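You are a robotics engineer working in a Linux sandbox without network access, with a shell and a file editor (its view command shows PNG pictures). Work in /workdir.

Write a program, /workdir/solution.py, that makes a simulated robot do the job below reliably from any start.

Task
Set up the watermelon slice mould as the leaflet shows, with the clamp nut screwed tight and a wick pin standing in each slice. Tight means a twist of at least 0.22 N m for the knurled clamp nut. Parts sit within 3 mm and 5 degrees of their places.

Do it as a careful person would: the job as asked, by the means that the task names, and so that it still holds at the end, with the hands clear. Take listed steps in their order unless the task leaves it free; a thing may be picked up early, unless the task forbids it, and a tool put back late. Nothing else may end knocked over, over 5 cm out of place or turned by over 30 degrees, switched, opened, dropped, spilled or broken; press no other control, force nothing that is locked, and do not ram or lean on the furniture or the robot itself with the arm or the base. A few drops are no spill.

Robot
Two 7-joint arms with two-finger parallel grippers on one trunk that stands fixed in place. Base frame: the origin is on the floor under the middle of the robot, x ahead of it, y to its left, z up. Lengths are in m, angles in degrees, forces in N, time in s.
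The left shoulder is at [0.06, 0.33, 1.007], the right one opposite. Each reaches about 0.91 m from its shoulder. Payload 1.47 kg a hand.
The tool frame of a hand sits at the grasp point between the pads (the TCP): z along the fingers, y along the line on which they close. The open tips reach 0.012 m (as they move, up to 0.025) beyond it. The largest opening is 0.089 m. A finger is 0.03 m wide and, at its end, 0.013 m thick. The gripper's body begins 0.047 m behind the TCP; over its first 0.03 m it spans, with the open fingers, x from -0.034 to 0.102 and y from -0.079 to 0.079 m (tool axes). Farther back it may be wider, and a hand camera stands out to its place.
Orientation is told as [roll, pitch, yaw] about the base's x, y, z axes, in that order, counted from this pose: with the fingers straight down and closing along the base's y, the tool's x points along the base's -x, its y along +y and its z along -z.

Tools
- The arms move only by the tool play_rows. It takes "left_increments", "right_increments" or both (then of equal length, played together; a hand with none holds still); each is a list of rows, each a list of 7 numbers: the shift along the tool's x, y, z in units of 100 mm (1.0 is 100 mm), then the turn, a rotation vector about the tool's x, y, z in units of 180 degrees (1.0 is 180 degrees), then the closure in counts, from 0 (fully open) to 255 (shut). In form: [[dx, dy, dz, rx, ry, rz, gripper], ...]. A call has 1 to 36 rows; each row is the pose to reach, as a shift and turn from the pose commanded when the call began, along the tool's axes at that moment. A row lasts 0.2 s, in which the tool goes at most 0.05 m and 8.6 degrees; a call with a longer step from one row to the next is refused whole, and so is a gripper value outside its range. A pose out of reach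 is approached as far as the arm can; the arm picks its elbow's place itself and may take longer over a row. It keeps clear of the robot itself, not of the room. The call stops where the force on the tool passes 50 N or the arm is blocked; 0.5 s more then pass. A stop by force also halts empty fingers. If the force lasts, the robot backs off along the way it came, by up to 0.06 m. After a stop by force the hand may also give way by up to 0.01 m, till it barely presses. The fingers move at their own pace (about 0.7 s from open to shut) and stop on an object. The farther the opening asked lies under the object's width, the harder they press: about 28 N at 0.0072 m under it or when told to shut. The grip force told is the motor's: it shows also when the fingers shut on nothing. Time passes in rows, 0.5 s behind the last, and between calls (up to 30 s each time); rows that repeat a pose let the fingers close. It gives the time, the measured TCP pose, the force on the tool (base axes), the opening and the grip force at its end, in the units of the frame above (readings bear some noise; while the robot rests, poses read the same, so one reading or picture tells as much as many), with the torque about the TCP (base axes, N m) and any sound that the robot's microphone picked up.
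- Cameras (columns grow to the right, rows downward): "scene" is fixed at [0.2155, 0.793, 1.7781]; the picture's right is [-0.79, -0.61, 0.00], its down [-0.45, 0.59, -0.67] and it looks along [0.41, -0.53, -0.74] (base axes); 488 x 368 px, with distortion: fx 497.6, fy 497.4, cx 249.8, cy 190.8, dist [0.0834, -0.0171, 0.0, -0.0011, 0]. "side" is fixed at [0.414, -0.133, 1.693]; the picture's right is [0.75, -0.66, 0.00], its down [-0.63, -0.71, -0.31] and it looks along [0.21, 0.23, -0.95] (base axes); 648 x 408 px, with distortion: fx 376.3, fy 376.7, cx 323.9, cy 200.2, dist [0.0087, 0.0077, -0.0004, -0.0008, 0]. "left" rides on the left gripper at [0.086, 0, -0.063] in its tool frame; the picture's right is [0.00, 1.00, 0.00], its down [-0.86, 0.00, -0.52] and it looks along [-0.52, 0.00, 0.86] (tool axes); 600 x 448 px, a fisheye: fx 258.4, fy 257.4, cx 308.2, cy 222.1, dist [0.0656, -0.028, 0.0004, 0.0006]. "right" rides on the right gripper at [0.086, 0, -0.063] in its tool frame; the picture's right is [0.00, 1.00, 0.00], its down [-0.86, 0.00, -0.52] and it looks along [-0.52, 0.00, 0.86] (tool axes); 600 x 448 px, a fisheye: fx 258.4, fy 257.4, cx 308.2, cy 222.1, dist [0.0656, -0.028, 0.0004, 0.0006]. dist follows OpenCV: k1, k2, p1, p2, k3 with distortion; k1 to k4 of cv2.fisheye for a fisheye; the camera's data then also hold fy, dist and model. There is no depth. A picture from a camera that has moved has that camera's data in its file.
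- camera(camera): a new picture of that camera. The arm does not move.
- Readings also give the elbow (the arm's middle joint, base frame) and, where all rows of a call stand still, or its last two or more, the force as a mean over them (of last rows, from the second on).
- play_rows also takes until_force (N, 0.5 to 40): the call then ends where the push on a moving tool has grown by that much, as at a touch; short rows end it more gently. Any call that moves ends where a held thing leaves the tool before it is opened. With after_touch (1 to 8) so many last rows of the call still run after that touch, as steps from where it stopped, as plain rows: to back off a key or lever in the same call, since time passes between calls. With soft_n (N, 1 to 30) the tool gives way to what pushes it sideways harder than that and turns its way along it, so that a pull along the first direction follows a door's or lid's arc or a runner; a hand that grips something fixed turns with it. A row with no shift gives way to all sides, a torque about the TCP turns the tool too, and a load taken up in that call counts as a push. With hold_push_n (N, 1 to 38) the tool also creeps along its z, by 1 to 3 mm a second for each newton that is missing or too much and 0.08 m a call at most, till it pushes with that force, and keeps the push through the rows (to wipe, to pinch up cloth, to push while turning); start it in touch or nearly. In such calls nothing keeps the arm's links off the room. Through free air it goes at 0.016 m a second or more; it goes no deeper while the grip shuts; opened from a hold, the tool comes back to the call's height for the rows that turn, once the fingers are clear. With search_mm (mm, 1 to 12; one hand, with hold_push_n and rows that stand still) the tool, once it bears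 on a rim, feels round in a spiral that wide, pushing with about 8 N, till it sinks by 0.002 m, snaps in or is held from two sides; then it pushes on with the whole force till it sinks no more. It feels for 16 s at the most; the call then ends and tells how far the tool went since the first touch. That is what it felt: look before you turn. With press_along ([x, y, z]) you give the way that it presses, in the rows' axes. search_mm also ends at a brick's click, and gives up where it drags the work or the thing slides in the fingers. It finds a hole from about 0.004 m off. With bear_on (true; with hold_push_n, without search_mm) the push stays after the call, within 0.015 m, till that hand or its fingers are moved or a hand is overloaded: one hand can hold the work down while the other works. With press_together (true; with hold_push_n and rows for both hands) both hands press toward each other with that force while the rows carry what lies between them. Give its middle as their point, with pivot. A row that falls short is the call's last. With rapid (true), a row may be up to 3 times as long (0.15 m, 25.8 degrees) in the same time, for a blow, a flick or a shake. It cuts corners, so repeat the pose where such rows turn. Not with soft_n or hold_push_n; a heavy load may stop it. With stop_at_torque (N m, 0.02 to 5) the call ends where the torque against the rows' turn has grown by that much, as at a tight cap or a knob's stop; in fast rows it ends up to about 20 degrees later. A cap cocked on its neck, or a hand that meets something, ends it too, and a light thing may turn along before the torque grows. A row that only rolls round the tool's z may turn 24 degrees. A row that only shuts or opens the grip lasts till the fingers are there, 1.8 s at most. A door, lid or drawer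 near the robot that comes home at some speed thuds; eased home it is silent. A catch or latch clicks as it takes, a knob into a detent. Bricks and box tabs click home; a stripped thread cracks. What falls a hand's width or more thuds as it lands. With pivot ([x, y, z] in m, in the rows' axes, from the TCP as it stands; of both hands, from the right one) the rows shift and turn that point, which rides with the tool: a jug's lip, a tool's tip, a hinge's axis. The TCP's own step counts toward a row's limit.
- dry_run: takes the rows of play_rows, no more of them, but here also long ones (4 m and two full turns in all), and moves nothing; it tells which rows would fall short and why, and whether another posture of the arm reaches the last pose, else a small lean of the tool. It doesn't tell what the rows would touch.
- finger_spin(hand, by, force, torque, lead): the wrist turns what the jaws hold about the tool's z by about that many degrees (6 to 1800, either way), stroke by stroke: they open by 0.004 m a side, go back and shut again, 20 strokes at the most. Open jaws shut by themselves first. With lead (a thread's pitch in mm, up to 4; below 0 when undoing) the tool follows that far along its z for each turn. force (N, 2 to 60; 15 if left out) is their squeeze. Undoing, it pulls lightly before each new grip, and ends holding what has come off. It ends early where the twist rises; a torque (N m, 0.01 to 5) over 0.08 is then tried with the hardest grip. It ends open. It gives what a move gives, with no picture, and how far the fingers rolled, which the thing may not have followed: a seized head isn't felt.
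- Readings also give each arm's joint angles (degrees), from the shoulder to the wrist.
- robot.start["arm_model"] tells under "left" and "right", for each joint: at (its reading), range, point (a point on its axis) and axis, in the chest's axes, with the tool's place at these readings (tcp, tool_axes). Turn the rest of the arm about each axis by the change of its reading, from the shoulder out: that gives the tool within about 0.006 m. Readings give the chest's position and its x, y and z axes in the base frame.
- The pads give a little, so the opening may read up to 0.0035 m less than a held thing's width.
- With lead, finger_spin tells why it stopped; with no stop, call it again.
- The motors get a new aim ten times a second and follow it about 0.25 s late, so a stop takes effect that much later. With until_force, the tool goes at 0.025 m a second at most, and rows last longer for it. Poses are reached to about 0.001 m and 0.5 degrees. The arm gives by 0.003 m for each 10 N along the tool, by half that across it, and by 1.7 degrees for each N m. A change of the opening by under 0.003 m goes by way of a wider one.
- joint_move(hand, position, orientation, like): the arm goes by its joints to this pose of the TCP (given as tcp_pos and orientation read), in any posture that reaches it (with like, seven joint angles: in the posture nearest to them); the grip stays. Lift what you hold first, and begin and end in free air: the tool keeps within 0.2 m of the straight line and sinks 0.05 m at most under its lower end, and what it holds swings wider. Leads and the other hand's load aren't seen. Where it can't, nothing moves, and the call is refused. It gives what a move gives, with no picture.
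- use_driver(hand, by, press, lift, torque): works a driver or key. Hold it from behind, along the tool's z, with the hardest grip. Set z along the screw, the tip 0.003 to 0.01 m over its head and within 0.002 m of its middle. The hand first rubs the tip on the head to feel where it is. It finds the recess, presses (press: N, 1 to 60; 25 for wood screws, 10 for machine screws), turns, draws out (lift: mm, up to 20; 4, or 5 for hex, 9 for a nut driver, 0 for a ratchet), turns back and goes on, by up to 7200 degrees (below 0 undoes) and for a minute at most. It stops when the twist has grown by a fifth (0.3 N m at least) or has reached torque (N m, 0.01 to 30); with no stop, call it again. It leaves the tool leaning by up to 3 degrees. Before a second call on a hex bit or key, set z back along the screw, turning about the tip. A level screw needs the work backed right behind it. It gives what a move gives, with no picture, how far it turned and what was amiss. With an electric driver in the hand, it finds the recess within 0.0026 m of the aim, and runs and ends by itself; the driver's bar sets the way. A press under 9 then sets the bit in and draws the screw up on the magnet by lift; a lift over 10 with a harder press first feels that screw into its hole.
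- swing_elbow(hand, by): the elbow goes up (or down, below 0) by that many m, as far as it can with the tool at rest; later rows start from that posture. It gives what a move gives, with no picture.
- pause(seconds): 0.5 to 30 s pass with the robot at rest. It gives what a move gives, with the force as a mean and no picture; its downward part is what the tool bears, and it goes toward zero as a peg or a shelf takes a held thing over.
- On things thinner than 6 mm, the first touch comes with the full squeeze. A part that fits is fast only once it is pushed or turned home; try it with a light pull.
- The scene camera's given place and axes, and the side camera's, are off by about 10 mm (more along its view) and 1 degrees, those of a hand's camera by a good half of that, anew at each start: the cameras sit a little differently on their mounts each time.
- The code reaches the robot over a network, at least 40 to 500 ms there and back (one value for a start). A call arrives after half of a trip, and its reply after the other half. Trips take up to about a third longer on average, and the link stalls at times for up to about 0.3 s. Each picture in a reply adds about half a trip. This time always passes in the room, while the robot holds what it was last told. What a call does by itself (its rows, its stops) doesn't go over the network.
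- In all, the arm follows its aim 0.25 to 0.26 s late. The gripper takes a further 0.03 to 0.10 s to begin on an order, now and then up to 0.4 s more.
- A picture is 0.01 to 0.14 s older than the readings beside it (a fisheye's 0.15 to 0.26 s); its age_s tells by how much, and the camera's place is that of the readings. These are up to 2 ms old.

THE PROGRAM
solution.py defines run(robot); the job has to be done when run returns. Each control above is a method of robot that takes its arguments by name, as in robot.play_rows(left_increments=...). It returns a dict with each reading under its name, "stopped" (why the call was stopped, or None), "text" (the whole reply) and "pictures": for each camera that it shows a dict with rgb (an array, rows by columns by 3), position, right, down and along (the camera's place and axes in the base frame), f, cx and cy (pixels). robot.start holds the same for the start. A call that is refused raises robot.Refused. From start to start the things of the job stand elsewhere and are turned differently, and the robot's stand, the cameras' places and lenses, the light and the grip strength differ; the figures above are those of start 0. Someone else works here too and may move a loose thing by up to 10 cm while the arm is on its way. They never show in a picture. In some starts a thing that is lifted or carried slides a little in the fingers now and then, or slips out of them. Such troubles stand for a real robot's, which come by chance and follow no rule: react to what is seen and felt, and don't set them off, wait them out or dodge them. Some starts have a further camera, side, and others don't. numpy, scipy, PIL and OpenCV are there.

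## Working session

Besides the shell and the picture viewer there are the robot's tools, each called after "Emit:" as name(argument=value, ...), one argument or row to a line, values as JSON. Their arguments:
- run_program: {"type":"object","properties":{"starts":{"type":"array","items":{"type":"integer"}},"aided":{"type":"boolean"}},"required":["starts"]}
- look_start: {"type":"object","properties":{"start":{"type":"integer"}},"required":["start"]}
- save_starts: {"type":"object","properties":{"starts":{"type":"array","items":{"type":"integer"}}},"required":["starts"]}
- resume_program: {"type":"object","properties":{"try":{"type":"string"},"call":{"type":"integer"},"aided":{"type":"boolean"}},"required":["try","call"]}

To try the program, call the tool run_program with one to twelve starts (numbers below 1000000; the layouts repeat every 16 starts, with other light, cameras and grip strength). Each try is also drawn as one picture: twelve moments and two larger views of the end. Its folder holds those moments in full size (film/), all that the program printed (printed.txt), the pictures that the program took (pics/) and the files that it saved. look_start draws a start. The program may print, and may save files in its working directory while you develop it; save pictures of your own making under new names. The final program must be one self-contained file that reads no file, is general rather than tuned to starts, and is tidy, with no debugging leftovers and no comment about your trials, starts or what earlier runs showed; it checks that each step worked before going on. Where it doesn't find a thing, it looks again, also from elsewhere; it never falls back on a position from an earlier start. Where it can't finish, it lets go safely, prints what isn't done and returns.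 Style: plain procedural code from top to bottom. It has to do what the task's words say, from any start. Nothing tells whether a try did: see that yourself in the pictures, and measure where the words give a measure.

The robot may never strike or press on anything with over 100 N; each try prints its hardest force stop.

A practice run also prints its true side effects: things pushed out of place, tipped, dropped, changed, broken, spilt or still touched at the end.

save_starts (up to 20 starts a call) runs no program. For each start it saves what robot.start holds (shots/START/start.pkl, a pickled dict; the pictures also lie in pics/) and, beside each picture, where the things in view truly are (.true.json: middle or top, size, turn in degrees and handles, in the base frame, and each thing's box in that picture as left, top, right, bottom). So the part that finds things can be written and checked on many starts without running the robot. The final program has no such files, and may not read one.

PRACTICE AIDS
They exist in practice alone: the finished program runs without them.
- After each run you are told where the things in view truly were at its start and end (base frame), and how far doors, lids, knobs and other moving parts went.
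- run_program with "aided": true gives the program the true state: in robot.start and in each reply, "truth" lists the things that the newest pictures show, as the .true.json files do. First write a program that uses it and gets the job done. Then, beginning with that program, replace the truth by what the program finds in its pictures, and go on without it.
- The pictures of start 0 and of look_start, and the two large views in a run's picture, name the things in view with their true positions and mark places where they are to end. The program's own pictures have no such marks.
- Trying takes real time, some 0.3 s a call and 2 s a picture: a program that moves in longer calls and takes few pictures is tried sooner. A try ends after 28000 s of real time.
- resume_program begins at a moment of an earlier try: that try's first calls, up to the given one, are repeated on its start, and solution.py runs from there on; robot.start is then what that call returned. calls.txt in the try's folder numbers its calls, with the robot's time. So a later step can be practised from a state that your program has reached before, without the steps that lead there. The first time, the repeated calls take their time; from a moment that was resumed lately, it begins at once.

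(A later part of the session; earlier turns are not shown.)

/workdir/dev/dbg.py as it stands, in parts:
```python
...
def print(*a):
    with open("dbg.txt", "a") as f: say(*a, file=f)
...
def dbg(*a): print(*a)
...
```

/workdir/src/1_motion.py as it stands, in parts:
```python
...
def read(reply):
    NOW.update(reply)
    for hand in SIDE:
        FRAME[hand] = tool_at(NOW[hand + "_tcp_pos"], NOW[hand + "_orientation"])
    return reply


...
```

```bash
cd /workdir; for s in 400 404 405; do echo "=== $s"; grep -E "^(DROP|RESULT|PLAN|search|Trying|Not|!! [TC]|   then)|found|offered|handed|  pin" runs/025_start$s/dbg.txt | cut -c1-230 | head -70; done
```

```text
=== 400
search core [0.611  0.3537 0.758 ] 0.891640866873065
   found core true-est [ 0.2 -0.9  0.3] dyaw 9.3 tilt 0 est 0.0
search nut [ 0.8395 -0.0991  0.7584] 0.896457765667575
   found nut true-est [-0.  -0.2  0.3] dyaw 7.5 tilt 0 est 0.0
PLAN core 0 c29 t69 left seat hold [ 0.  0. 23.] [  0.  10. 164.] [  0.  10. 150.] [ 0. 15.] [0.609 0.357 0.739] lean 0 
PLAN core 0 c33 t106 left seat hold [ 0.  0. 23.] [  0.  10. 173.] [  0.  10. 150.] [ 0. 15.] [0.61  0.356 0.739] lean 0 
DROP core 2 12
Trying again: dropped
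!! TROUBLE c45 t124 [([-72, 269, 16], 52.0, 0)]
search core [0.6125 0.3484 0.7605] 0.7709923664122137
   found core true-est [0.3 0.2 0.3] dyaw -19.2 tilt 0 est 0.0
PLAN core 0 c62 t162 left seat hold [ 0.  0. 23.] [  0.  10. 191.] [  0.  10. 150.] [ 0. 15.] [0.613 0.349 0.739] lean 0 
PLAN core 0 c65 t171 left seat hold [ 0.  0. 23.] [  0.  10. 172.] [  0.  10. 150.] [ 0. 15.] [0.614 0.349 0.739] lean 0 
RESULT ok core 1
PLAN divider 1 c81 t197 left seat hold [ 0.  0. 36.] [  0.  10. 180.] [ 0. 10. 90.] [ 0. 15.] [0.705 0.205 0.739] lean 0 
RESULT ok divider 0
PLAN divider 2 c95 t222 left seat hold [ 0.  0. 36.] [  0.  10. 180.] [  0.  10. 150.] [ 0. 15.] [0.705 0.241 0.739] lean 0 
DROP divider 6 9
Trying again: dropped
!! TROUBLE c105 t240 [([38, 10, 23], -75.0, 73)]
search divider [0.7254 0.0901 0.7662] 0.8994413407821229
   found divider true-est [-0.1 -0.2  0.6] dyaw 0.4 tilt 73 est 71.3
PLAN divider 2 c122 t279 left mat hold [ 0.  0. 16.] [  0.   6. 195.] - [15. 21.] [0.745 0.096 0.754] lean 71 
search divider [0.6211 0.2016 0.7536] 0.9323432343234324
   found divider true-est [-0.1  0.1  0.3] dyaw -0.2 tilt 90 est 90.0
PLAN divider 2 c148 t346 left over hold [ 0.  0. 16.] [ -0.  -0. 164.] - [15. 21.] [0.64  0.196 0.74 ] lean 90 
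   then right seat hold [ 0.  0. 36.] [45. -0. 25.] [  0.  30. 150.] [-6. 15.] [ 0.651 -0.097  0.89 ] lean 52 
Trying again: the divider is not between the fingers
!! TROUBLE c157 t366 [([-64, 125, 1], -104.0, 90)]
search divider [0.6238 0.1999 0.7537] 0.9275123558484349
   found divider true-est [0.1 0.5 0.3] dyaw 0.3 tilt 90 est 90.0
PLAN divider 2 c172 t403 left over hold [ 0.  0. 16.] [ -0.  -0. 166.] - [15. 21.] [0.643 0.195 0.74 ] lean 90 
   then right seat hold [ 0.  0. 36.] [45. -0. 25.] [  0.  30. 150.] [-6. 15.] [ 0.651 -0.097  0.89 ] lean 52 
Trying again: stopped in row 24 (left hand): the held thing left the tool; the commanded pose is now the measured one
!! TROUBLE c183 t430 [([-172, -584, -732], -31.0, 92)]
RESULT FAIL divider the divider was not found
!! TROUBLE c220 t516 [([-146, -592, -738], -53.0, 90)]
PLAN divider 3 c220 t516 left seat hold [ 0.  0. 36.] [  0.  10. 180.] [  0.  10. 210.] [ 0. 15.] [0.705 0.277 0.739] lean 0 
DROP divider 5 9
Trying again: dropped
!! TROUBLE c231 t539 [([210, 114, 0], 36.0, 99), ([-146, -592, -738], -53.0, 90)]
search divider [0.8851 0.1952 0.7516] 0.8824833702882484
   found divider true-est [-0.   0.3  0.7] dyaw -0.7 tilt 99 est 99.9
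PLAN divider 3 c248 t582 NONE [[0.783, 0.272, 0.559, 0.882], [0.585, -0.016, -0.811, 0.213], [-0.212, 0.962, -0.172, 0.742]]
RESULT FAIL divider a divider could not be put in its place
!! TROUBLE c249 t582 [([210, 114, 0], 36.0, 99), ([-146, -592, -738], -53.0, 90)]
PLAN divider 4 c249 t582 left seat hold [ 0.  0. 36.] [  0.  10. 180.] [ 0. 10. 90.] [ 0. 15.] [0.705 0.313 0.739] lean 0 
DROP divider 1 15
Trying again: dropped
!! TROUBLE c259 t606 [([24, 213, 15], 17.0, 90), ([210, 114, 0], 36.0, 99), ([-146, -592, -738], -53.0, 90)]
search divider [0.7068 0.2958 0.7643] 0.8335613611217295
   found divider true-est [ 0.2  0.5 -0.2] dyaw 0.4 tilt 90 est 90.0
PLAN divider 4 c276 t645 left over hold [ 0.  0. 16.] [ -0.  -0. 287.] - [ 0. 21.] [0.702 0.316 0.754] lean 90 
   then right seat hold [ 0.  0. 36.] [ 45. -15. 385.] [  0.  35. 270.] [ 0. 15.] [0.657 0.005 0.896] lean 66 
   offered divider true-est [ 0.2  0.3 -0.3] dyaw 0.6 tilt 66 est 65.9
Trying again: the right hand fell short
!! TROUBLE c293 t688 [([-36, -91, 167], -5.0, 65), ([210, 114, 0], 36.0, 99), ([-146, -592, -738], -53.0, 90)]
Not set down: there is no room for the divider
RESULT FAIL divider joint_move was refused: it found no way there; nothing moved
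!! TROUBLE c298 t693 [([-33, -104, 1], -1.0, 90), ([210, 114, 0], 36.0, 99), ([-146, -592, -738], -53.0, 90)]
PLAN divider 5 c298 t693 left seat hold [ 0.  0. 36.] [  0.  10. 180.] [  0.  10. 210.] [ 0. 15.] [0.705 0.349 0.739] lean 0 
Trying again: joint_move was refused: it found no way there; nothing moved
!! TROUBLE c300 t694 [([-33, -104, 1], -1.0, 90), ([210, 114, 0], 36.0, 99), ([-146, -592, -738], -53.0, 90)]
PLAN divider 5 c302 t698 left seat hold [ 0.  0. 36.] [  0.  10. 180.] [  0.  10. 210.] [ 0. 15.] [0.705 0.349 0.739] lean 0 
Trying again: joint_move was refused: it found no way there; nothing moved
!! TROUBLE c304 t699 [([-33, -104, 1], -1.0, 90), ([210, 114, 0], 36.0, 99), ([-146, -592, -738], -53.0, 90)]
PLAN divider 5 c306 t702 left seat hold [ 0.  0. 36.] [  0.  10. 180.] [  0.  10. 210.] [ 0. 15.] [0.705 0.349 0.739] lean 0 
Trying again: joint_move was refused: it found no way there; nothing moved
!! TROUBLE c308 t703 [([-33, -104, 1], -1.0, 90), ([210, 114, 0], 36.0, 99), ([-146, -592, -738], -53.0, 90)]
PLAN divider 5 c310 t706 left seat hold [ 0.  0. 36.] [  0. -10. 180.] [  0. -10. 210.] [-0. 15.] [0.705 0.349 0.739] lean 0 
=== 404
search core [0.7222 0.2636 0.7607] 0.8664047151277013
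   found core true-est [-0.  -0.7  0. ] dyaw -14.6 tilt 0 est 0.0
search nut [0.8327 0.2048 0.7585] 0.8881936067551267
   found nut true-est [ 0.2 -0.3  0. ] dyaw 4.9 tilt 0 est 0.0
PLAN core 0 c29 t60 left seat hold [ 0.  0. 23.] [  0.  10. 190.] [  0.  10. 150.] [-6. 15.] [0.722 0.265 0.739] lean 0 
PLAN core 0 c32 t96 left seat hold [ 0.  0. 23.] [  0.  10. 176.] [  0.  10. 150.] [ 0. 15.] [0.723 0.264 0.739] lean 0 
DROP core 5 10
Trying again: dropped
!! TROUBLE c44 t112 [([41, 86, 16], -138.0, 0)]
search core [0.6761 0.169  0.7662] 0.7664269825153105
   found core true-est [0.2 0.3 0.7] dyaw -8.9 tilt 0 est 2.1
PLAN core 0 c61 t146 NONE [[-0.357, -0.934, -0.004, 0.676], [0.934, -0.357, 0.037, 0.165], [-0.036, 0.01, 0.999, 0.738]]
RESULT FAIL core a core could not be put in its place
!! TROUBLE c62 t146 [([41, 86, 16], -138.0, 0)]
=== 405
search core [0.7978 0.268  0.7599] 0.8983050847457628
   found core true-est [-0.7 -0.3  0.3] dyaw 27.1 tilt 0 est 0.0
search nut [0.563  0.1492 0.7604] 0.8507798456623336
   found nut true-est [-0.3  0.1  0.3] dyaw 3.2 tilt 0 est 0.0
PLAN core 0 c30 t66 left seat hold [ 0.  0. 23.] [  0.  15. 183.] [  0.  15. 150.] [ 0. 15.] [0.799 0.27  0.739] lean 0 
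PLAN core 0 c33 t102 left seat hold [ 0.  0. 23.] [  0.  15. 150.] [  0.  15. 150.] [ 0. 15.] [0.798 0.27  0.739] lean 0 
DROP core 8 12
Trying again: dropped
!! TROUBLE c45 t122 [([11, 19, 32], -32.0, 90)]
search core [0.6467 0.0518 0.7746] 0.893048128342246
   found core true-est [-0.5 -0.  -0. ] dyaw -8.9 tilt 90 est 89.3
PLAN core 0 c64 t162 left mat hold [ 0.  0. 23.] [  5. -29. 235.] [ 0. 60. 90.] [ 6. 19.] [0.638 0.036 0.771] lean 89 (array([0.765, 0.11 , 0.739]), 0)
search core [0.7655 0.1099 0.7609] 0.7241379310344828
   found core true-est [-0.2  0.1  0.3] dyaw -2.5 tilt 180 est 0.0
PLAN core 0 c90 t228 left seat hold [ 0.  0. 23.] [  0.  15. 178.] [  0.  15. 150.] [ 0. 15.] [0.766 0.11  0.739] lean 0 
RESULT ok core 1
PLAN divider 1 c106 t259 left seat hold [ 0.  0. 36.] [  0.  10. 180.] [ 0. 10. 90.] [ 0. 15.] [0.655 0.155 0.739] lean 0 
DROP divider 4 15
Trying again: dropped
!! TROUBLE c116 t275 [([37, 75, 23], -24.0, 12)]
search divider [0.6722 0.1052 0.7615] 0.8722411051625797
   found divider true-est [-0.3 -0.1 -0.7] dyaw 0.2 tilt 12 est 11.4
PLAN divider 1 c133 t312 NONE [[0.912, 0.401, -0.081, 0.674], [-0.41, 0.894, -0.181, 0.109], [-0.0, 0.198, 0.98, 0.739]]
RESULT FAIL divider a divider could not be put in its place
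!! TROUBLE c134 t312 [([37, 75, 23], -24.0, 12)]
PLAN divider 2 c134 t312 left seat hold [ 0.  0. 36.] [  0.  10. 180.] [  0.  10. 150.] [ 0. 15.] [0.655 0.191 0.739] lean 0 
DROP divider 2 9
Trying again: dropped
!! TROUBLE c144 t338 [([20, 160, 30], 0.0, 15), ([37, 75, 23], -24.0, 12)]
search divider [0.6539 0.1901 0.7683] 0.8240740740740741
   found divider true-est [-0.8 -0.5 -0.2] dyaw 0.8 tilt 15 est 14.6
PLAN divider 2 c161 t375 left seat hold [ 0.  0. 36.] [ -3.  -4. 179.] [  0.  10. 150.] [ 0. 15.] [0.65  0.192 0.746] lean 15 
RESULT ok divider 1
PLAN divider 3 c177 t404 left seat hold [ 0.  0. 36.] [  0.  10. 180.] [  0.  10. 210.] [ 0. 15.] [0.655 0.227 0.739] lean 0 
DROP divider 4 9
Trying again: dropped
!! TROUBLE c187 t420 [([-26, 13, 34], -130.0, 127), ([37, 75, 23], -24.0, 12)]
search divider [0.6108 0.0419 0.7734] 0.8890977443609023
   found divider true-est [ 0.2 -0.6 -0.2] dyaw -0.2 tilt 127 est 128.4
PLAN divider 3 c205 t459 NONE [[-0.559, -0.766, -0.318, 0.616], [-0.671, 0.192, 0.716, 0.026], [-0.487, 0.614, -0.621, 0.788]]
RESULT FAIL divider a divider could not be put in its place
!! TROUBLE c206 t459 [([-26, 13, 34], -130.0, 127), ([37, 75, 23], -24.0, 12)]
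PLAN divider 4 c206 t459 left mat hold [ 0.  0. 36.] [  0.  10. 180.] - [ 0. 15.] [0.655 0.263 0.739] lean 0 
search divider [0.7554 0.2314 0.7597] 0.8731182795698926
   found divider true-est [ 0.1  0.3 -0.8] dyaw 0.1 tilt 0 est 0.2
PLAN divider 4 c229 t523 left mat hold [ 0.  0. 36.] [  0.  10. 180.] - [ 0. 15.] [0.756 0.23  0.74 ] lean 0 
search divider [ 0.5767 -0.0824  0.7613] 0.8253638253638254
   found divider true-est [ 0.4  0.3 -1.1] dyaw 0.1 tilt 0 est 0.2
PLAN divider 4 c259 t592 left mat hold [ 0.  0. 36.] [  0.  10. 150.] - [ 0. 15.] [ 0.577 -0.081  0.74 ] lean 0 
search divider [0.7568 0.2304 0.7606] 0.8755364806866952
   found divider true-est [ 0.1 -0.6 -0.8] dyaw -0.1 tilt 0 est 0.2
PLAN divider 4 c285 t661 left mat hold [ 0.  0. 36.] [ -0.  10. 180.] - [ 0. 15.] [0.757 0.23  0.74 ] lean 0 
search divider [ 0.5658 -0.089   0.751 ] 0.9232142857142858
   found divider true-est [0.3 0.5 0.3] dyaw 0.3 tilt 90 est 90.0
PLAN divider 4 c313 t727 left mat hold [ 0.  0. 24.] [  0.  -0. 156.] [  0.  -0. 135.] [ 0. 23.] [ 0.576 -0.072  0.74 ] lean 90 (array([0.581, 0.262, 0.74 ]), 90)
search divider [0.5668 0.2467 0.7502] 0.9210084033613445
   found divider true-est [0.3 0.  0.3] dyaw 0.6 tilt 90 est 90.0
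PLAN divider 4 c340 t795 left mat hold [ 0.  0. 24.] [ -0.  -0. 135.] [  0.  -0. 135.] [ 0. 23.] [0.582 0.261 0.74 ] lean 90 (array([0.766, 0.241, 0.74 ]), 90)
search divider [0.7523 0.2259 0.7513] 0.9216354344122658
   found divider true-est [-0.2 -0.1  0.3] dyaw 0.4 tilt 90 est 90.0
PLAN divider 4 c366 t858 left mat hold [ 0.  0. 16.] [ -0.  -0. 226.] [ -0.  -0. 180.] [ 0. 21.] [0.768 0.24  0.74 ] lean 90 (array([0.594, 0.25 , 0.74 ]), 90)
Trying again: stopped in row 12 (left hand): the held thing left the tool; the commanded pose is now the measured one
!! TROUBLE c377 t881 [([-73, 196, 1], -91.0, 90), ([-26, 14, 34], -130.0, 127), ([37, 75, 23], -24.0, 12)]
search divider [0.5665 0.2268 0.7537] 0.9212328767123287
   found divider true-est [-0.1  0.4  0.3] dyaw 0.1 tilt 90 est 90.0
PLAN divider 4 c394 t918 left mat hold [ 0.  0. 16.] [ -0.  -0. 179.] [ -0.  -0. 135.] [ 0. 21.] [0.586 0.225 0.74 ] lean 90 (array([0.766, 0.219, 0.74 ]), 90)
search divider [0.7517 0.2322 0.7522] 0.9229452054794521
   found divider true-est [-0.4  0.   0.3] dyaw 0.3 tilt 90 est 90.0
PLAN divider 4 c420 t981 left mat hold [ 0.  0. 16.] [ -0.  -0. 135.] [ -0.  -0. 180.] [ 0. 21.] [0.767 0.218 0.74 ] lean 90 (array([0.594, 0.25 , 0.74 ]), 90)
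Trying again: stopped in row 3 (left hand): the held thing left the tool; the commanded pose is now the measured one
```

```bash
cd /workdir; for s in 407 412; do echo "=== $s"; grep -E "^(DROP|RESULT|PLAN|search|Trying|Not|!! [TC]|   then)|found|offered|handed|  pin" runs/025_start$s/dbg.txt | grep -v "^PLAN.*seat hold.*lean 0 $" | cut -c1-200 | awk 'length>0' | head -150 | cut -c1-170 > /tmp/o$s.txt; wc /tmp/o$s.txt; done; cat /tmp/o412.txt | head -110
```

```text
=== 407
 150 1558 8860 /tmp/o407.txt
=== 412
 150 1514 8938 /tmp/o412.txt
search core [ 0.7775 -0.0611  0.7606] 0.8869143780290791
   found core true-est [-0.5  0.1 -0. ] dyaw -14.9 tilt 0 est 0.0
search nut [ 0.5389 -0.1797  0.7572] 0.886684990435197
   found nut true-est [-0.8 -0.  -0. ] dyaw 6.9 tilt 0 est 0.0
DROP core 6 9
Trying again: dropped
!! TROUBLE c45 t118 [([20, -18, 31], -95.0, 0)]
search core [0.6551 0.0621 0.7748] 0.8694516971279374
   found core true-est [ 0.1 -0.1 -0. ] dyaw 23.2 tilt 0 est 0.0
RESULT ok core 1
RESULT ok divider 0
RESULT ok divider 0
RESULT ok divider 0
DROP divider 1 15
Trying again: dropped
!! TROUBLE c136 t276 []
search divider [0.6562 0.3144 0.7663] 0.8445945945945946
   found divider true-est [-0.   0.2  0.8] dyaw -0.5 tilt 2 est 1.9
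PLAN divider 4 c154 t312 left seat hold [ 0.  0. 36.] [  2.   5. 181.] [ 0.  5. 90.] [ 0. 15.] [0.656 0.313 0.738] lean 2 
RESULT ok divider 1
DROP divider 4 12
Trying again: dropped
!! TROUBLE c180 t358 [([9, 156, 15], 11.0, 90)]
search divider [0.6415 0.2384 0.7649] 0.911167795239005
   found divider true-est [ 0.3 -0.1 -0.5] dyaw 0.1 tilt 90 est 90.0
PLAN divider 5 c199 t396 left over hold [ 0.  0. 16.] [ -0.  -0. 281.] - [ 0. 21.] [0.639 0.26  0.755] lean 90 
   then right seat hold [ 0.  0. 36.] [45.  0. 25.] [  0.  10. 210.] [ 0. 15.] [ 0.591 -0.099  0.888] lean 46 
   offered divider true-est [ 0.4 -0.1  0.5] dyaw -0.1 tilt 46 est 45.7
Trying again: stopped in row 4 (left hand): the held thing left the tool; the commanded pose is now the measured one
!! TROUBLE c215 t429 [([102, -115, 1], -175.0, 90)]
Not set down: there is no room for the divider
search divider [ 0.7263 -0.0425  0.7533] 0.9285714285714286
   found divider true-est [-0.1  0.1 -0. ] dyaw 0.3 tilt 90 est 90.0
PLAN divider 5 c236 t472 right mat hold [ 0.  0. 24.] [ -0.  15. 185.] [ -0.  15. 225.] [-15.  23.] [ 0.739 -0.059  0.74 ] lean 90 (array([ 0.747, -0.131,  0.74 ]), 90)
search divider [ 0.7315 -0.117   0.7509] 0.9331210191082803
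   found divider true-est [ 0.4  0.  -0. ] dyaw 0.4 tilt 90 est 90.0
PLAN divider 5 c262 t535 right over hold [ 0.  0. 16.] [ -0.  -0. 135.] - [ 0. 21.] [ 0.747 -0.131  0.74 ] lean 90 
   then left seat hold [ 0.  0. 36.] [ 45.  -0. 205.] [  0. -10. 210.] [-0. 15.] [ 0.609 -0.137  0.888] lean 46 
Trying again: the divider is not where it was
!! TROUBLE c269 t551 [([77, -245, 1], -136.0, 90)]
search divider [ 0.7138 -0.1665  0.7511] 0.9325842696629213
   found divider true-est [-0.4  0.2 -0. ] dyaw -0.2 tilt 90 est 90.0
PLAN divider 5 c284 t584 right over hold [ 0.  0. 16.] [ -0.  -0. 134.] - [ 0. 21.] [ 0.729 -0.182  0.74 ] lean 90 
   then left seat hold [ 0.  0. 36.] [ 45.  -0. 205.] [  0. -10. 210.] [-0. 15.] [ 0.609 -0.137  0.888] lean 46 
Trying again: stopped in row 6 (right hand): the held thing left the tool; the commanded pose is now the measured one
!! TROUBLE c296 t607 [([32, -244, 15], -9.0, 94)]
search divider [ 0.6691 -0.1669  0.7601] 0.9275092936802974
   found divider true-est [-0.5  0.4  0.1] dyaw -0.4 tilt 94 est 93.2
PLAN divider 5 c313 t640 right mat hold [ 0.  0. 24.] [  3.   8. 173.] [ -0.  35. 225.] [-15.  23.] [ 0.665 -0.188  0.755] lean 93 (array([0.581, 0.289, 0.74 ]), 90)
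search divider [0.5662 0.3027 0.7512] 0.9258064516129032
   found divider true-est [-0.3  0.  -0. ] dyaw 0.2 tilt 90 est 90.0
PLAN divider 5 c344 t711 left over hold [ 0.  0. 16.] [ -0.  -0. 135.] - [ 0. 21.] [0.581 0.289 0.74 ] lean 90 
   then right seat hold [ 0.  0. 36.] [45.  0. 25.] [  0.  10. 210.] [ 0. 15.] [ 0.591 -0.099  0.888] lean 46 
   offered divider true-est [-0.5 -0.1  0.1] dyaw 0.2 tilt 46 est 45.9
   handed divider true-est [ 0.1 -0.2 -0.5] dyaw 0.1 tilt 46 est 45.8
RESULT ok divider 4
DROP divider 1 12
Trying again: dropped
!! TROUBLE c379 t790 [([21, 347, 1], 0.0, 90)]
search divider [0.6557 0.4231 0.7504] 0.9172661870503597
   found divider true-est [-0.4 -0.  -0. ] dyaw 0.2 tilt 90 est 90.0
PLAN divider 6 c396 t825 left over hold [ 0.  0. 16.] [-0. -0. 90.] - [ 0. 21.] [0.656 0.403 0.74 ] lean 90 
   then right seat hold [ 0.  0. 36.] [45.  0. 25.] [  0.  10. 150.] [ 0. 15.] [ 0.591 -0.099  0.888] lean 46 
   offered divider true-est [-0.1 -0.1  0.1] dyaw 0.0 tilt 46 est 45.9
   handed divider true-est [0.2 0.1 0.4] dyaw 0.0 tilt 46 est 45.9
RESULT ok divider 1
DROP nut 6 12
Trying again: dropped
!! TROUBLE c446 t918 [([-44, -120, 19], 29.0, 0)]
search nut [ 0.589  -0.0422  0.7562] 0.7991360884847433
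   found nut true-est [-0.1 -0.  -0. ] dyaw -1.8 tilt 0 est 0.0
RESULT ok nut 1
DROP pin 8 13
Trying again: dropped
!! TROUBLE c492 t1006 [([136, 42, 6], 98.0, 90)]
  pin 0.7870661724044616 0.7639348188017425
search pin [0.7487 0.1191 0.7458] 1.1459022282026137
   found pin true-est [-0.9 -0.1  0.3] dyaw -0.2 tilt 90 est 89.8
PLAN pin 8 c510 t1044 left over hold [ 0.  0. 24.] [ -0.  20. 188.] - [-8. 24.] [0.802 0.126 0.745] lean 90 
   then right seat hold [ 0.  0. 55.] [ 35.   4. 329.] [  0.  20. 210.] [-8. 19.] [0.611 0.19  0.885] lean 38 
   offered pin true-est [-0.8 -0.5  1.3] dyaw -7.5 tilt 38 est 38.2
   handed pin true-est [-0.6 -0.7  1.4] dyaw 5.4 tilt 39 est 38.2
RESULT ok pin 1
DROP pin 7 11
Trying again: dropped
!! TROUBLE c547 t1123 [([-19, 55, 45], 111.0, 180)]
  pin 0.3447264716738746 0.5234375
search pin [0.6152 0.135  0.7599] 0.78515625
   found pin true-est [-0.9 -0.4 -1.5] dyaw 6.9 tilt 180 est 178.8
PLAN pin 9 c564 t1158 left mat hold [0. 0. 6.] [ -1. -44. 300.] [ 0. 45. 45.] [-10.  24.] [0.618 0.135 0.815] lean 179 (array([0.593, 0.223, 0.745]), 90)
Trying again: the pin is not where it was
!! TROUBLE c568 t1173 [([-19, 55, 45], 111.0, 180)]
  pin 0.059247364868988864 0.05231848688224527
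search pin [0.659  0.204  0.7535] 0.0784777303233679
  pin 0.11901512628869165 0.06250825954803753
search pin [0.6545 0.216  0.8001] 0.0937623893220563
  pin 0.4140407017299107 0.5234375
search pin [0.6142 0.1364 0.7585] 0.78515625
   found pin true-est [-0.5  0.1 -1.5] dyaw -5.0 tilt 180 est 178.5
PLAN pin 9 c600 t1251 left mat hold [0. 0. 6.] [  1. -44. 281.] [ 0. 45. 45.] [-10.  24.] [0.616 0.134 0.815] lean 178 (array([0.593, 0.223, 0.745]), 90)
Trying again: the pin is not where it was
!! TROUBLE c604 t1266 [([-19, 55, 45], 111.0, 180)]
  pin 0.030767434682601538 0.11096774193548387
search pin [0.643  0.204  0.7535] 0.07691858670650384
  pin 0.38451549530029294 0.0
search pin [0.675  0.204  0.7535] 0.0
  pin 0.0 0.0541951023685267
search pin [0.631  0.276  0.7535] 0.0
  pin 0.42225815000988187 0.46666666666666673
search pin [0.6147 0.1364 0.7589] 0.7000000000000001
```

```bash
cd /workdir; cat > dev/sum.sh <<'EOF'
#!/bin/bash
# compact story of a run folder
grep -E "^(DROP|RESULT|PLAN|Trying|Not|!! [TC]|END|SHOVE)" $1/dbg.txt | grep -v "^PLAN.*seat hold.*lean 0 $" | grep -v "Trying again: dropped" | grep -v "RESULT ok .* 0$" | sed -E 's/; the commanded pose is now the measured one//; s/\(array\(//; s/  +/ /g; s/\[ /[/g' | cut -c1-${2:-150}
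EOF
chmod +x dev/sum.sh; dev/sum.sh runs/025_start412 | tail -n +48 | head -50;  echo ==== 407;  dev/sum.sh runs/025_start407 | head -110
```

```text
!! TROUBLE c683 t1472 [([-19, 55, 45], 111.0, 180)]
PLAN pin 9 c721 t1567 left mat hold [0. 0. 6.] [1. 57. 223.] [-0. -30. 180.] [10. 22.] [0.618 0.138 0.817] lean 177 [0.6 , 0.3 , 0.745]), 90)
Trying again: the pin is not where it was
!! TROUBLE c725 t1584 [([-19, 55, 45], 111.0, 180)]
PLAN pin 9 c765 t1681 left mat hold [0. 0. 6.] [-4. -43. 38.] [0. 45. 45.] [-10. 24.] [0.616 0.139 0.816] lean 176 [0.593, 0.223, 0.745]), 90)
Trying again: the pin is not where it was
!! TROUBLE c770 t1706 [([-19, 55, 45], 111.0, 180)]
PLAN pin 9 c801 t1779 left mat hold [0. 0. 6.] [3. 58. 219.] [-0. -30. 180.] [10. 22.] [0.617 0.138 0.816] lean 177 [0.6 , 0.3 , 0.745]), 90)
Trying again: the pin is not where it was
!! TROUBLE c805 t1804 [([-19, 55, 45], 111.0, 180)]
PLAN pin 9 c824 t1844 left mat hold [0. 0. 6.] [-0. -44. 302.] [0. 45. 45.] [-10. 24.] [0.617 0.135 0.816] lean 179 [0.593, 0.223, 0.745]), 90)
Trying again: the pin is not where it was
!! TROUBLE c828 t1871 [([-19, 55, 45], 111.0, 180)]
PLAN pin 9 c880 t2008 left mat hold [0. 0. 6.] [3. 60. 107.] [-0. -30. 180.] [10. 24.] [0.618 0.135 0.816] lean 178 [0.6 , 0.3 , 0.745]), 90)
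PLAN pin 9 c909 t2087 left over hold [0. 0. 24.] [-0. -1. 182.] - [0. 24.] [0.602 0.299 0.744] lean 89 
RESULT ok pin 9
==== 407
DROP core 1 11
!! TROUBLE c46 t126 [([-55, 272, 16], -149.0, 0)]
RESULT ok core 1
DROP divider 11 12
!! TROUBLE c184 t388 []
PLAN divider 6 c202 t429 left seat hold [0. 0. 36.] [-0. 12. 151.] [0. 10. 150.] [0. 15.] [0.6 0.101 0.755] lean 2 
RESULT ok divider 1
DROP nut 8 12
!! TROUBLE c232 t486 [([18, -38, 32], -180.0, 95)]
RESULT FAIL nut the nut was not found
!! TROUBLE c381 t920 [([18, -38, 32], -180.0, 95)]
DROP pin 3 13
!! TROUBLE c391 t944 [([-78, -64, 6], -116.0, 90)]
PLAN pin 8 c412 t992 right over hold [0. 0. 24.] [-0. 4. 334.] - [-14. 24.] [0.529 0.03 0.744] lean 89 
Trying again: the pin is not between the fingers
!! TROUBLE c422 t1019 [([-78, -64, 6], -116.0, 90)]
PLAN pin 8 c440 t1065 right over hold [0. 0. 6.] [-0. 15. 334.] - [-10. 22.] [0.529 0.03 0.745] lean 90 
Trying again: the pin is not where it was
!! TROUBLE c447 t1087 [([-78, -64, 6], -116.0, 90)]
PLAN pin 8 c464 t1132 right over hold [0. 0. 24.] [-0. 5. 334.] - [-14. 24.] [0.529 0.03 0.744] lean 90 
Trying again: the pin is not between the fingers
!! TROUBLE c473 t1158 [([-78, -64, 6], -116.0, 90)]
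PLAN pin 8 c491 t1204 right over hold [0. 0. 6.] [-0. 14. 334.] - [-10. 22.] [0.529 0.03 0.744] lean 89 
Trying again: the pin is not where it was
!! TROUBLE c495 t1222 [([-78, -64, 6], -116.0, 90)]
PLAN pin 8 c512 t1267 right over hold [0. 0. 24.] [-0. 4. 334.] - [-14. 24.] [0.529 0.03 0.744] lean 89 
Trying again: the pin is not between the fingers
!! TROUBLE c522 t1294 [([-78, -64, 6], -116.0, 90)]
PLAN pin 8 c539 t1339 right over hold [0. 0. 6.] [0. 1. 154.] - [10. 22.] [0.529 0.03 0.743] lean 89 
Trying again: the pin was not handed over
!! TROUBLE c555 t1380 [([0, 101, 173], 32.0, 46)]
Not set down: there is no room for the pin
PLAN pin 8 c573 t1426 left over hold [0. 0. 24.] [0. 10. 186.] - [0. 24.] [0.547 0.234 0.744] lean 90 
Trying again: the pin is not between the fingers
!! TROUBLE c582 t1444 [([-58, 156, 4], -88.0, 84)]
PLAN pin 8 c597 t1482 left over hold [0. 0. 24.] [0. 11. 168.] - [0. 24.] [0.547 0.238 0.744] lean 89 
Trying again: the pin is not between the fingers
!! TROUBLE c606 t1501 [([-75, 139, 4], 9.0, 85)]
PLAN pin 8 c621 t1539 left over hold [0. 0. 24.] [-0. 0. 271.] - [0. 24.] [0.555 0.249 0.745] lean 90 
Trying again: the pin is not between the fingers
!! TROUBLE c630 t1556 [([-77, 138, 6], 4.0, 89)]
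PLAN pin 8 c646 t1596 left over hold [0. 0. 24.] [-0. -1. 270.] - [0. 24.] [0.558 0.25 0.744] lean 89 
Trying again: the pin is not between the fingers
!! TROUBLE c655 t1613 [([-76, 138, 6], 0.0, 90)]
PLAN pin 8 c671 t1653 left over hold [0. 0. 24.] [-0. -1. 270.] - [0. 24.] [0.558 0.249 0.744] lean 89 
Trying again: the pin is not between the fingers
!! TROUBLE c680 t1670 [([-75, 138, 6], -1.0, 89)]
RESULT FAIL pin a pin could not be put in its place
!! TROUBLE c683 t1674 [([-77, 138, 6], 1.0, 90)]
DROP pin 10 11
!! TROUBLE c712 t1735 [([-77, 138, 6], 1.0, 90), ([57, -3, 21], -172.0, 90)]
PLAN pin 10 c732 t1780 left over hold [0. 0. 24.] [-0. 0. 270.] - [0. 24.] [0.558 0.249 0.745] lean 90 
RESULT ok pin 1
Trying again: the pin does not go in
!! TROUBLE c807 t1944 [([58, -2, 21], -175.0, 90), ([33, -44, 44], 72.0, 21)]
PLAN pin 12 c825 t1992 NONE [[-0.021, 0.302, -0.953, 0.692], [-0.007, -0.953, -0.302, 0.005], [-1.0, 0.0, 0.023, 0.744]]
RESULT FAIL pin a pin could not be put in its place
!! TROUBLE c826 t1992 [([58, -2, 21], -175.0, 90), ([27, -84, 6], 108.0, 90)]
Trying again: the pin does not go in
!! TROUBLE c862 t2075 [([-20, -37, 45], 13.0, 12), ([58, -2, 21], -175.0, 90), ([27, -84, 6], 108.0, 90)]
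PLAN pin 13 c880 t2122 left mat hold [0. 0. 24.] [-0. 12. 119.] [-0. 15. 180.] [0. 24.] [0.656 -0.062 0.743] lean 87 [0.785, 0.28 , 0.745]), 90)
Trying again: the pin is not between the fingers
!! TROUBLE c888 t2155 [([6, -115, 6], -151.0, 90), ([58, -2, 21], -175.0, 90), ([30, -86, 6], 112.0, 90)]
PLAN pin 13 c905 t2199 right mat hold [0. 0. 24.] [-0. -26. 119.] [-0. -25. 135.] [14. 24.] [0.656 -0.062 0.745] lean 89 [0.598, -0.053, 0.745]), 90)
Trying again: the pin is not between the fingers
!! TROUBLE c915 t2232 [([11, -113, 4], 18.0, 84), ([58, -2, 21], -175.0, 90), ([40, -81, 6], 113.0, 90)]
PLAN pin 13 c930 t2268 right mat hold [0. 0. 24.] [0. 27. 303.] [0. 25. 315.] [-14. 24.] [0.656 -0.062 0.745] lean 88 [0.598, -0.053, 0.745]), 90)
Trying again: the pin is not between the fingers
!! TROUBLE c939 t2295 [([11, -113, 4], 18.0, 85), ([58, -2, 21], -175.0, 90), ([40, -81, 6], 113.0, 90)]
PLAN pin 13 c956 t2337 right mat hold [0. 0. 24.] [-0. -26. 125.] [-0. -25. 135.] [14. 24.] [0.656 -0.063 0.744] lean 89 [0.598, -0.053, 0.745]), 90)
Trying again: the pin is not between the fingers
!! TROUBLE c966 t2368 [([8, -114, 4], -1.0, 84), ([58, -2, 21], -175.0, 90), ([40, -81, 6], 113.0, 90)]
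PLAN pin 13 c981 t2404 right mat hold [0. 0. 24.] [0. 21. 305.] [0. 20. 315.] [-14. 24.] [0.655 -0.063 0.744] lean 89 [0.598, -0.053, 0.745]), 90)
Trying again: the pin is not between the fingers
!! TROUBLE c990 t2430 [([8, -115, 4], -7.0, 84), ([58, -2, 21], -175.0, 90), ([40, -81, 6], 113.0, 90)]
PLAN pin 13 c1006 t2472 right mat hold [0. 0. 24.] [-0. -22. 130.] [-0. -20. 135.] [14. 24.] [0.656 -0.062 0.744] lean 88 [0.598, -0.053, 0.745]), 90)
Trying again: the pin is not between the fingers
!! TROUBLE c1016 t2502 [([6, -116, 4], -138.0, 84), ([58, -2, 21], -175.0, 90), ([40, -81, 6], 113.0, 90)]
PLAN pin 13 c1031 t2539 right mat hold [0. 0. 24.] [0. 21. 313.] - [-14. 24.] [0.656 -0.062 0.744] lean 89 
Trying again: the pin is not between the fingers
!! TROUBLE c1040 t2570 [([5, -116, 4], -141.0, 84), ([58, -2, 21], -175.0, 90), ([40, -81, 6], 113.0, 90)]
PLAN pin 13 c1056 t2612 right mat hold [0. 0. 24.] [-0. -22. 135.] - [14. 24.] [0.657 -0.061 0.744] lean 88 
Trying again: the pin is not between the fingers
!! TROUBLE c1066 t2648 [([5, -116, 4], -139.0, 84), ([58, -2, 21], -175.0, 90), ([40, -81, 6], 113.0, 90)]
PLAN pin 13 c1081 t2686 right mat hold [0. 0. 24.] [0. 23. 315.] - [-14. 24.] [0.657 -0.062 0.743] lean 87 
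Trying again: the pin is not between the fingers
!! TROUBLE c1090 t2717 [([6, -116, 4], -139.0, 84), ([58, -2, 21], -175.0, 90), ([40, -81, 6], 113.0, 90)]
PLAN pin 13 c1106 t2759 right mat hold [0. 0. 24.] [-0. -17. 135.] - [14. 24.] [0.657 -0.062 0.744] lean 88 
Trying again: the pin is not between the fingers
!! TROUBLE c1116 t2795 [([8, -114, 4], -108.0, 84), ([58, -2, 21], -175.0, 90), ([40, -80, 6], 113.0, 90)]
PLAN pin 13 c1131 t2831 right mat hold [0. 0. 24.] [0. 22. 306.] [0. 20. 315.] [-14. 24.] [0.652 -0.062 0.744] lean 88 [0.598, -0.053, 0.745]), 90)
Trying again: the pin is not between the fingers
!! TROUBLE c1140 t2858 [([7, -114, 4], -5.0, 84), ([58, -2, 21], -175.0, 90), ([40, -80, 6], 113.0, 90)]
RESULT FAIL pin a pin could not be put in its place
!! TROUBLE c1143 t2861 [([-1, -118, 6], -145.0, 90), ([58, -2, 21], -175.0, 90), ([40, -80, 6], 113.0, 90)]
```

```bash
cd /workdir; dev/sum.sh runs/025_start410 130 | head -100
```

```text
DROP divider 2 15
!! TROUBLE c60 t138 [([21, 97, 10], 0.0, 113)]
PLAN divider 1 c81 t180 left over hold [0. 0. 16.] [-0. 24. 269.] - [-15. 21.] [0.656 0.048 0.762] lean 119 
Trying again: the right hand fell short
!! TROUBLE c96 t218 [([-43, 3, 166], 32.0, 42)]
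Not set down: there is no room for the divider
RESULT FAIL divider the divider was not found
!! TROUBLE c168 t424 [([-719, -125, -692], -33.0, 90)]
DROP divider 5 9
!! TROUBLE c178 t444 [([28, 22, 32], -31.0, 46), ([-719, -125, -692], -33.0, 90)]
PLAN divider 2 c199 t484 NONE [[0.859, 0.373, -0.351, 0.671], [-0.512, 0.632, -0.582, -0.035], [0.005, 0.68, 0.734, 0.753]]
RESULT FAIL divider a divider could not be put in its place
!! TROUBLE c200 t484 [([28, 22, 32], -31.0, 46), ([-719, -125, -692], -33.0, 90)]
DROP divider 2 9
!! TROUBLE c210 t509 [([20, 154, 15], 9.0, 90), ([28, 22, 32], -31.0, 46), ([-719, -125, -692], -33.0, 90)]
PLAN divider 3 c230 t550 left over hold [0. 0. 16.] [-0. -0. 279.] - [0. 21.] [0.651 0.107 0.754] lean 90 
Trying again: the divider is not in its seat
!! TROUBLE c264 t619 [([28, 28, 20], -45.0, 81), ([-719, -125, -692], -33.0, 90)]
RESULT FAIL divider the right hand fell short
!! TROUBLE c327 t791 [([28, 28, 20], -45.0, 81), ([-719, -125, -692], -33.0, 90)]
DROP divider 12 15
!! TROUBLE c341 t813 [([18, 41, 38], -111.0, 91), ([28, 28, 20], -45.0, 80), ([-719, -125, -692], -33.0, 90)]
RESULT FAIL divider the divider was not found
!! TROUBLE c464 t1152 [([18, 41, 38], -111.0, 91), ([28, 28, 20], -45.0, 80), ([-719, -125, -692], -33.0, 90)]
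DROP divider 3 12
!! TROUBLE c474 t1169 [([4, 184, 15], 2.0, 90), ([18, 41, 38], -110.0, 91), ([28, 28, 20], -45.0, 80), ([-719, -125, -692], -33.0,
PLAN divider 5 c493 t1207 left over hold [0. 0. 16.] [-0. -0. 272.] - [0. 21.] [0.638 0.138 0.754] lean 90 
RESULT ok divider 1
DROP nut 4 11
!! TROUBLE c557 t1318 [([-899, -380, -720], 12.0, 0)]
RESULT FAIL nut the nut was not found
!! TROUBLE c709 t1715 [([-899, -380, -720], 12.0, 0)]
DROP pin 3 11
!! TROUBLE c718 t1736 [([-20, -95, 6], 81.0, 90)]
PLAN pin 8 c735 t1772 right over hold [0. 0. 24.] [-15. 1. 171.] - [-14. 24.] [0.646 -0.17 0.746] lean 91 
Trying again: the pin does not go in
!! TROUBLE c783 t1855 [([25, 33, 53], 30.0, 11)]
PLAN pin 8 c801 t1898 left over hold [0. 0. 24.] [0. 10. 174.] - [0. 24.] [0.548 0.17 0.745] lean 90 
Trying again: the right hand fell short
!! TROUBLE c816 t1937 [([-37, -205, 173], 116.0, 48)]
Not set down: joint_move was refused: it found no way there; nothing moved
RESULT FAIL pin joint_move was refused: it found no way there; nothing moved
!! TROUBLE c823 t1943 [([44, -485, -3], -156.0, 90)]
Trying again: joint_move was refused: it found no way there; nothing moved
!! TROUBLE c825 t1945 [([44, -485, -3], -156.0, 90)]
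Trying again: joint_move was refused: it found no way there; nothing moved
!! TROUBLE c829 t1948 [([44, -485, -3], -156.0, 90)]
Trying again: joint_move was refused: it found no way there; nothing moved
!! TROUBLE c833 t1952 [([44, -485, -3], -156.0, 90)]
Trying again: joint_move was refused: it found no way there; nothing moved
!! TROUBLE c837 t1957 [([44, -485, -3], -156.0, 90)]
Trying again: joint_move was refused: it found no way there; nothing moved
!! TROUBLE c841 t1961 [([44, -485, -3], -156.0, 90)]
Trying again: joint_move was refused: it found no way there; nothing moved
!! TROUBLE c845 t1965 [([44, -485, -3], -156.0, 90)]
Trying again: joint_move was refused: it found no way there; nothing moved
!! TROUBLE c849 t1969 [([44, -485, -3], -156.0, 90)]
Trying again: joint_move was refused: it found no way there; nothing moved
!! TROUBLE c853 t1975 [([44, -485, -3], -156.0, 90)]
Trying again: joint_move was refused: it found no way there; nothing moved
!! TROUBLE c857 t1979 [([44, -485, -3], -156.0, 90)]
Trying again: joint_move was refused: it found no way there; nothing moved
!! TROUBLE c861 t1984 [([44, -485, -3], -156.0, 90)]
Trying again: joint_move was refused: it found no way there; nothing moved
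!! TROUBLE c865 t1988 [([44, -485, -3], -156.0, 90)]
Trying again: joint_move was refused: it found no way there; nothing moved
!! TROUBLE c869 t1992 [([44, -485, -3], -156.0, 90)]
RESULT FAIL pin a pin could not be put in its place
!! TROUBLE c872 t1994 [([44, -485, -3], -156.0, 90)]
Trying again: joint_move was refused: it found no way there; nothing moved
!! TROUBLE c874 t1996 [([44, -485, -3], -156.0, 90)]
Trying again: joint_move was refused: it found no way there; nothing moved
!! TROUBLE c878 t2000 [([44, -485, -3], -156.0, 90)]
Trying again: joint_move was refused: it found no way there; nothing moved
!! TROUBLE c882 t2003 [([44, -485, -3], -156.0, 90)]
Trying again: joint_move was refused: it found no way there; nothing moved
!! TROUBLE c886 t2007 [([44, -485, -3], -156.0, 90)]
Trying again: joint_move was refused: it found no way there; nothing moved
!! TROUBLE c890 t2010 [([44, -485, -3], -156.0, 90)]
Trying again: joint_move was refused: it found no way there; nothing moved
!! TROUBLE c894 t2015 [([44, -485, -3], -156.0, 90)]
Trying again: joint_move was refused: it found no way there; nothing moved
!! TROUBLE c898 t2019 [([44, -485, -3], -156.0, 90)]
Trying again: joint_move was refused: it found no way there; nothing moved
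!! TROUBLE c902 t2024 [([44, -485, -3], -156.0, 90)]
Trying again: joint_move was refused: it found no way there; nothing moved
!! TROUBLE c906 t2028 [([44, -485, -3], -156.0, 90)]
Trying again: joint_move was refused: it found no way there; nothing moved
!! TROUBLE c910 t2031 [([44, -485, -3], -156.0, 90)]
Trying again: joint_move was refused: it found no way there; nothing moved
!! TROUBLE c914 t2035 [([44, -485, -3], -156.0, 90)]
Trying again: joint_move was refused: it found no way there; nothing moved
!! TROUBLE c918 t2039 [([44, -485, -3], -156.0, 90)]
RESULT FAIL pin a pin could not be put in its place
!! TROUBLE c921 t2041 [([44, -485, -3], -156.0, 90)]
Trying again: joint_move was refused: it found no way there; nothing moved
!! TROUBLE c923 t2045 [([44, -485, -3], -156.0, 90)]
Trying again: joint_move was refused: it found no way there; nothing moved
!! TROUBLE c927 t2051 [([44, -485, -3], -156.0, 90)]
Trying again: joint_move was refused: it found no way there; nothing moved
```

```bash
cd /workdir; ls runs | sed 's/_start.*//' | sort | uniq -c | tr '\n' ' '; echo; grep -l "held thing left" runs/0{0,1}*/{dbg,printed}.txt runs/02[0-4]*/{dbg,printed}.txt 2>/dev/null; for f in $(grep -l "held thing left" runs/0{0,1}*/dbg.txt runs/02[0-4]*/dbg.txt); do echo "== $f"; grep -B3 -A2 "##.*held thing left" $f | cut -c1-190; done | head -120
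```

```text
      3 014      12 015       1 016       1 017       3 018       1 019       4 020       8 021       8 022       6 023      12 024       6 025 
runs/014_start16/printed.txt
runs/020_start304/dbg.txt
runs/024_start403/dbg.txt
== runs/020_start304/dbg.txt
   at c33 t94 err [0.3 0.3 0.3] F [-1.1, 0.8, 0.0] Mz 0.03 w 0.0273
   shut c34 t95 err [0.3 0.3 0.3] F [0.2, -0.6, -0.7] Mz -0.01 w 0.0118
   lifted pin true-est [-0.8  1.   0.3] dyaw 0.0 tilt 1 est 0.2
  ## call 36 heard: thud | stopped in row 10 (left hand): the held thing left the tool; the commanded pose is now the measured one
Trying again: stopped in row 10 (left hand): the held thing left the tool; the commanded pose is now the measured one
  [pic 13 scene]
== runs/024_start403/dbg.txt
   at c140 t257 err [ 0.3 -0.3 -1.2] F [0.1, 0.0, 0.2] Mz 0.03 w 0.0179
   shut c141 t258 err [ 0.3 -0.3 -1.1] F [0.2, 0.2, -0.1] Mz 0.04 w 0.0023
   lifted divider true-est [-1.1  0.1 -0.1] dyaw 0.1 tilt 0 est 0.1
  ## call 143 stopped in row 12 (left hand): the held thing left the tool; the commanded pose is now the measured one
Trying again: stopped in row 12 (left hand): the held thing left the tool; the commanded pose is now the measured one
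  [pic 33 scene]
--
   at c171 t319 err [-0.2  0.9  0.1] F [0.5, 0.5, -0.2] Mz 0.0 w 0.0721
   shut c172 t321 err [-0.2  1.   0.5] F [-1.0, 0.2, 0.3] Mz -0.02 w 0.0593
   lifted divider true-est [-0.6 -0.9  0.2] dyaw -0.7 tilt 90 est 89.8
  ## call 174 heard: thud | stopped in row 8 (left hand): the held thing left the tool; the commanded pose is now the measured one
Trying again: stopped in row 8 (left hand): the held thing left the tool; the commanded pose is now the measured one
  [pic 42 scene]grep: runs/00*/dbg.txt: No such file or directory
```

```bash
cd /workdir; cat > dev/slides.py <<'EOF'
import re,glob,sys,numpy as np
for f in sorted(glob.glob('runs/0*/dbg.txt')):
    L=open(f).read().split('\n'); n=0; ev=[]
    for l in L:
        m=re.match(r'\s+(lifted|hover|in|offered) (\w+) true-est \[(.*?)\].*tilt (\d+) est ([\d.]+)',l)
        if m:
            v=np.array(m[3].split(),float)
            if m[1]=='lifted': n+=1
            if m[1]!='in' and (np.linalg.norm(v)>3 or abs(float(m[4])-float(m[5]))>6): ev.append((n,m[1],m[2],v.tolist(),m[4],m[5]))
        if '##' in l and 'held thing left' in l: ev.append((n,'LEFT'))
    print(f.split('/')[1],n,ev if ev else '')
EOF
python3 dev/slides.py | cut -c1-260; grep -B6 -A3 "held thing left" runs/014_start16/printed.txt | cut -c1-200 | head -40
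```

```text
019_start211 0 
020_start300 6 
020_start301 6 
020_start303 6 
020_start304 1 [(1, 'LEFT')]
021_start305 6 
021_start306 6 
021_start307 6 
021_start308 6 
021_start309 6 
021_start310 6 
021_start311 6 
021_start312 6 
022_start313 6 
022_start314 6 
022_start315 6 
022_start316 6 
022_start317 6 
022_start318 6 
022_start319 6 
022_start320 6 
023_start321 6 
023_start323 6 
023_start325 6 
023_start330 6 
023_start333 6 
023_start336 6 
024_start400 14 
024_start401 1 
024_start402 2 
024_start403 8 [(7, 'LEFT'), (8, 'LEFT')]
024_start404 14 
024_start405 14 
024_start406 5 [(5, 'lifted', 'divider', [-0.6, -0.3, -15.6], '1', '0.1'), (5, 'hover', 'divider', [0.2, -0.4, -15.9], '1', '0.4')]
024_start407 14 
024_start408 2 
024_start409 8 
024_start410 14 
024_start411 3 
025_start400 9 [(6, 'LEFT')]
025_start404 1 
025_start405 25 [(3, 'lifted', 'core', [0.5, -0.2, -0.1], '180', '0.1'), (3, 'hover', 'core', [0.6, 0.6, 0.4], '180', '0.2'), (14, 'LEFT'), (16, 'LEFT'), (23, 'hover', 'divider', [-4.6, -4.5, -15.6], '1', '1.3'), (25, 'LEFT')]
025_start407 18 
025_start410 14 [(3, 'offered', 'divider', [1.1, -1.3, 0.7], '42', '48.6'), (13, 'lifted', 'pin', [-1.5, 1.0, -0.6], '84', '90.6')]
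025_start412 26 [(9, 'LEFT'), (11, 'LEFT')]
divider {'cost': np.float64(5.560389400130734), 'hand': 'left', 'tilt': 10, 'grip': array([0.   , 0.   , 0.015]), 'pick': np.float64(179.66178774104267), 'place': np.float64(509.66178774104264), 'clea
at t 109.0 [0.7029 0.2399 0.7894] [  0.1  10.1 179.7] err [-0.4 -0.3  0.1] F [0.3, -0.7, 0.2] M [-0.02, -0.06, 0.01] w 0.0178 0.0 []
shut t 110.5 [0.703  0.2404 0.7895] [  0.   10.2 179.7] err [-0.3  0.2  0.2] F [-0.4, 0.4, -0.3] M [0.03, 0.0, 0.07] w 0.0027 24.8 []
    truth divider [0.705, 0.24, 0.763] yaw 0.0 tilt 0 in tool [-2.7  0.4 26.4]
lift t 112.0 [0.7036 0.239  0.8638] [  0.1  10.2 179.7] err [ 0.3 -1.2 -0.5] F [0.2, -0.8, -0.4] M [0.0, 0.01, -0.01] w 0.0027 24.6 []
    truth divider [0.706, 0.239, 0.837] yaw 0.0 tilt 0 in tool [-2.4 -0.1 26.8]
!! stop move ['stopped in row 8 (left hand): the held thing left the tool; the commanded pose is now the measured one'] stopped in row 8 (left hand): the held thing left the tool; the commanded pose i
hover t 114.3 [0.7182 0.0593 0.8492] [ -0.1   9.6 149.7] err [0. 0. 0.] F [0.4, 0.7, -0.9] M [-0.01, -0.01, -0.02] w 0.0 23.0 ['stopped in row 8 (left hand): the held thing left the tool; the commande
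    truth divider [0.685, 0.037, 0.778] yaw -90.0 tilt 0 in tool [-29.   36.1  67.2]
    pan [685.5599  80.316   -5.1354] 70 [0 4 5] [[0.685, 0.08, 0.768]]
!! TROUBLE divider [-0.3846 -0.0593 -0.2827] [-27.0446  36.1214  40.1518] {'name': 'mould divider', 'centre': [0.685, 0.037, 0.778], 'size': [0.06, 0.002, 0.048], 'yaw': -90.0, 'tilt': 0, 'foot_top_z'
```

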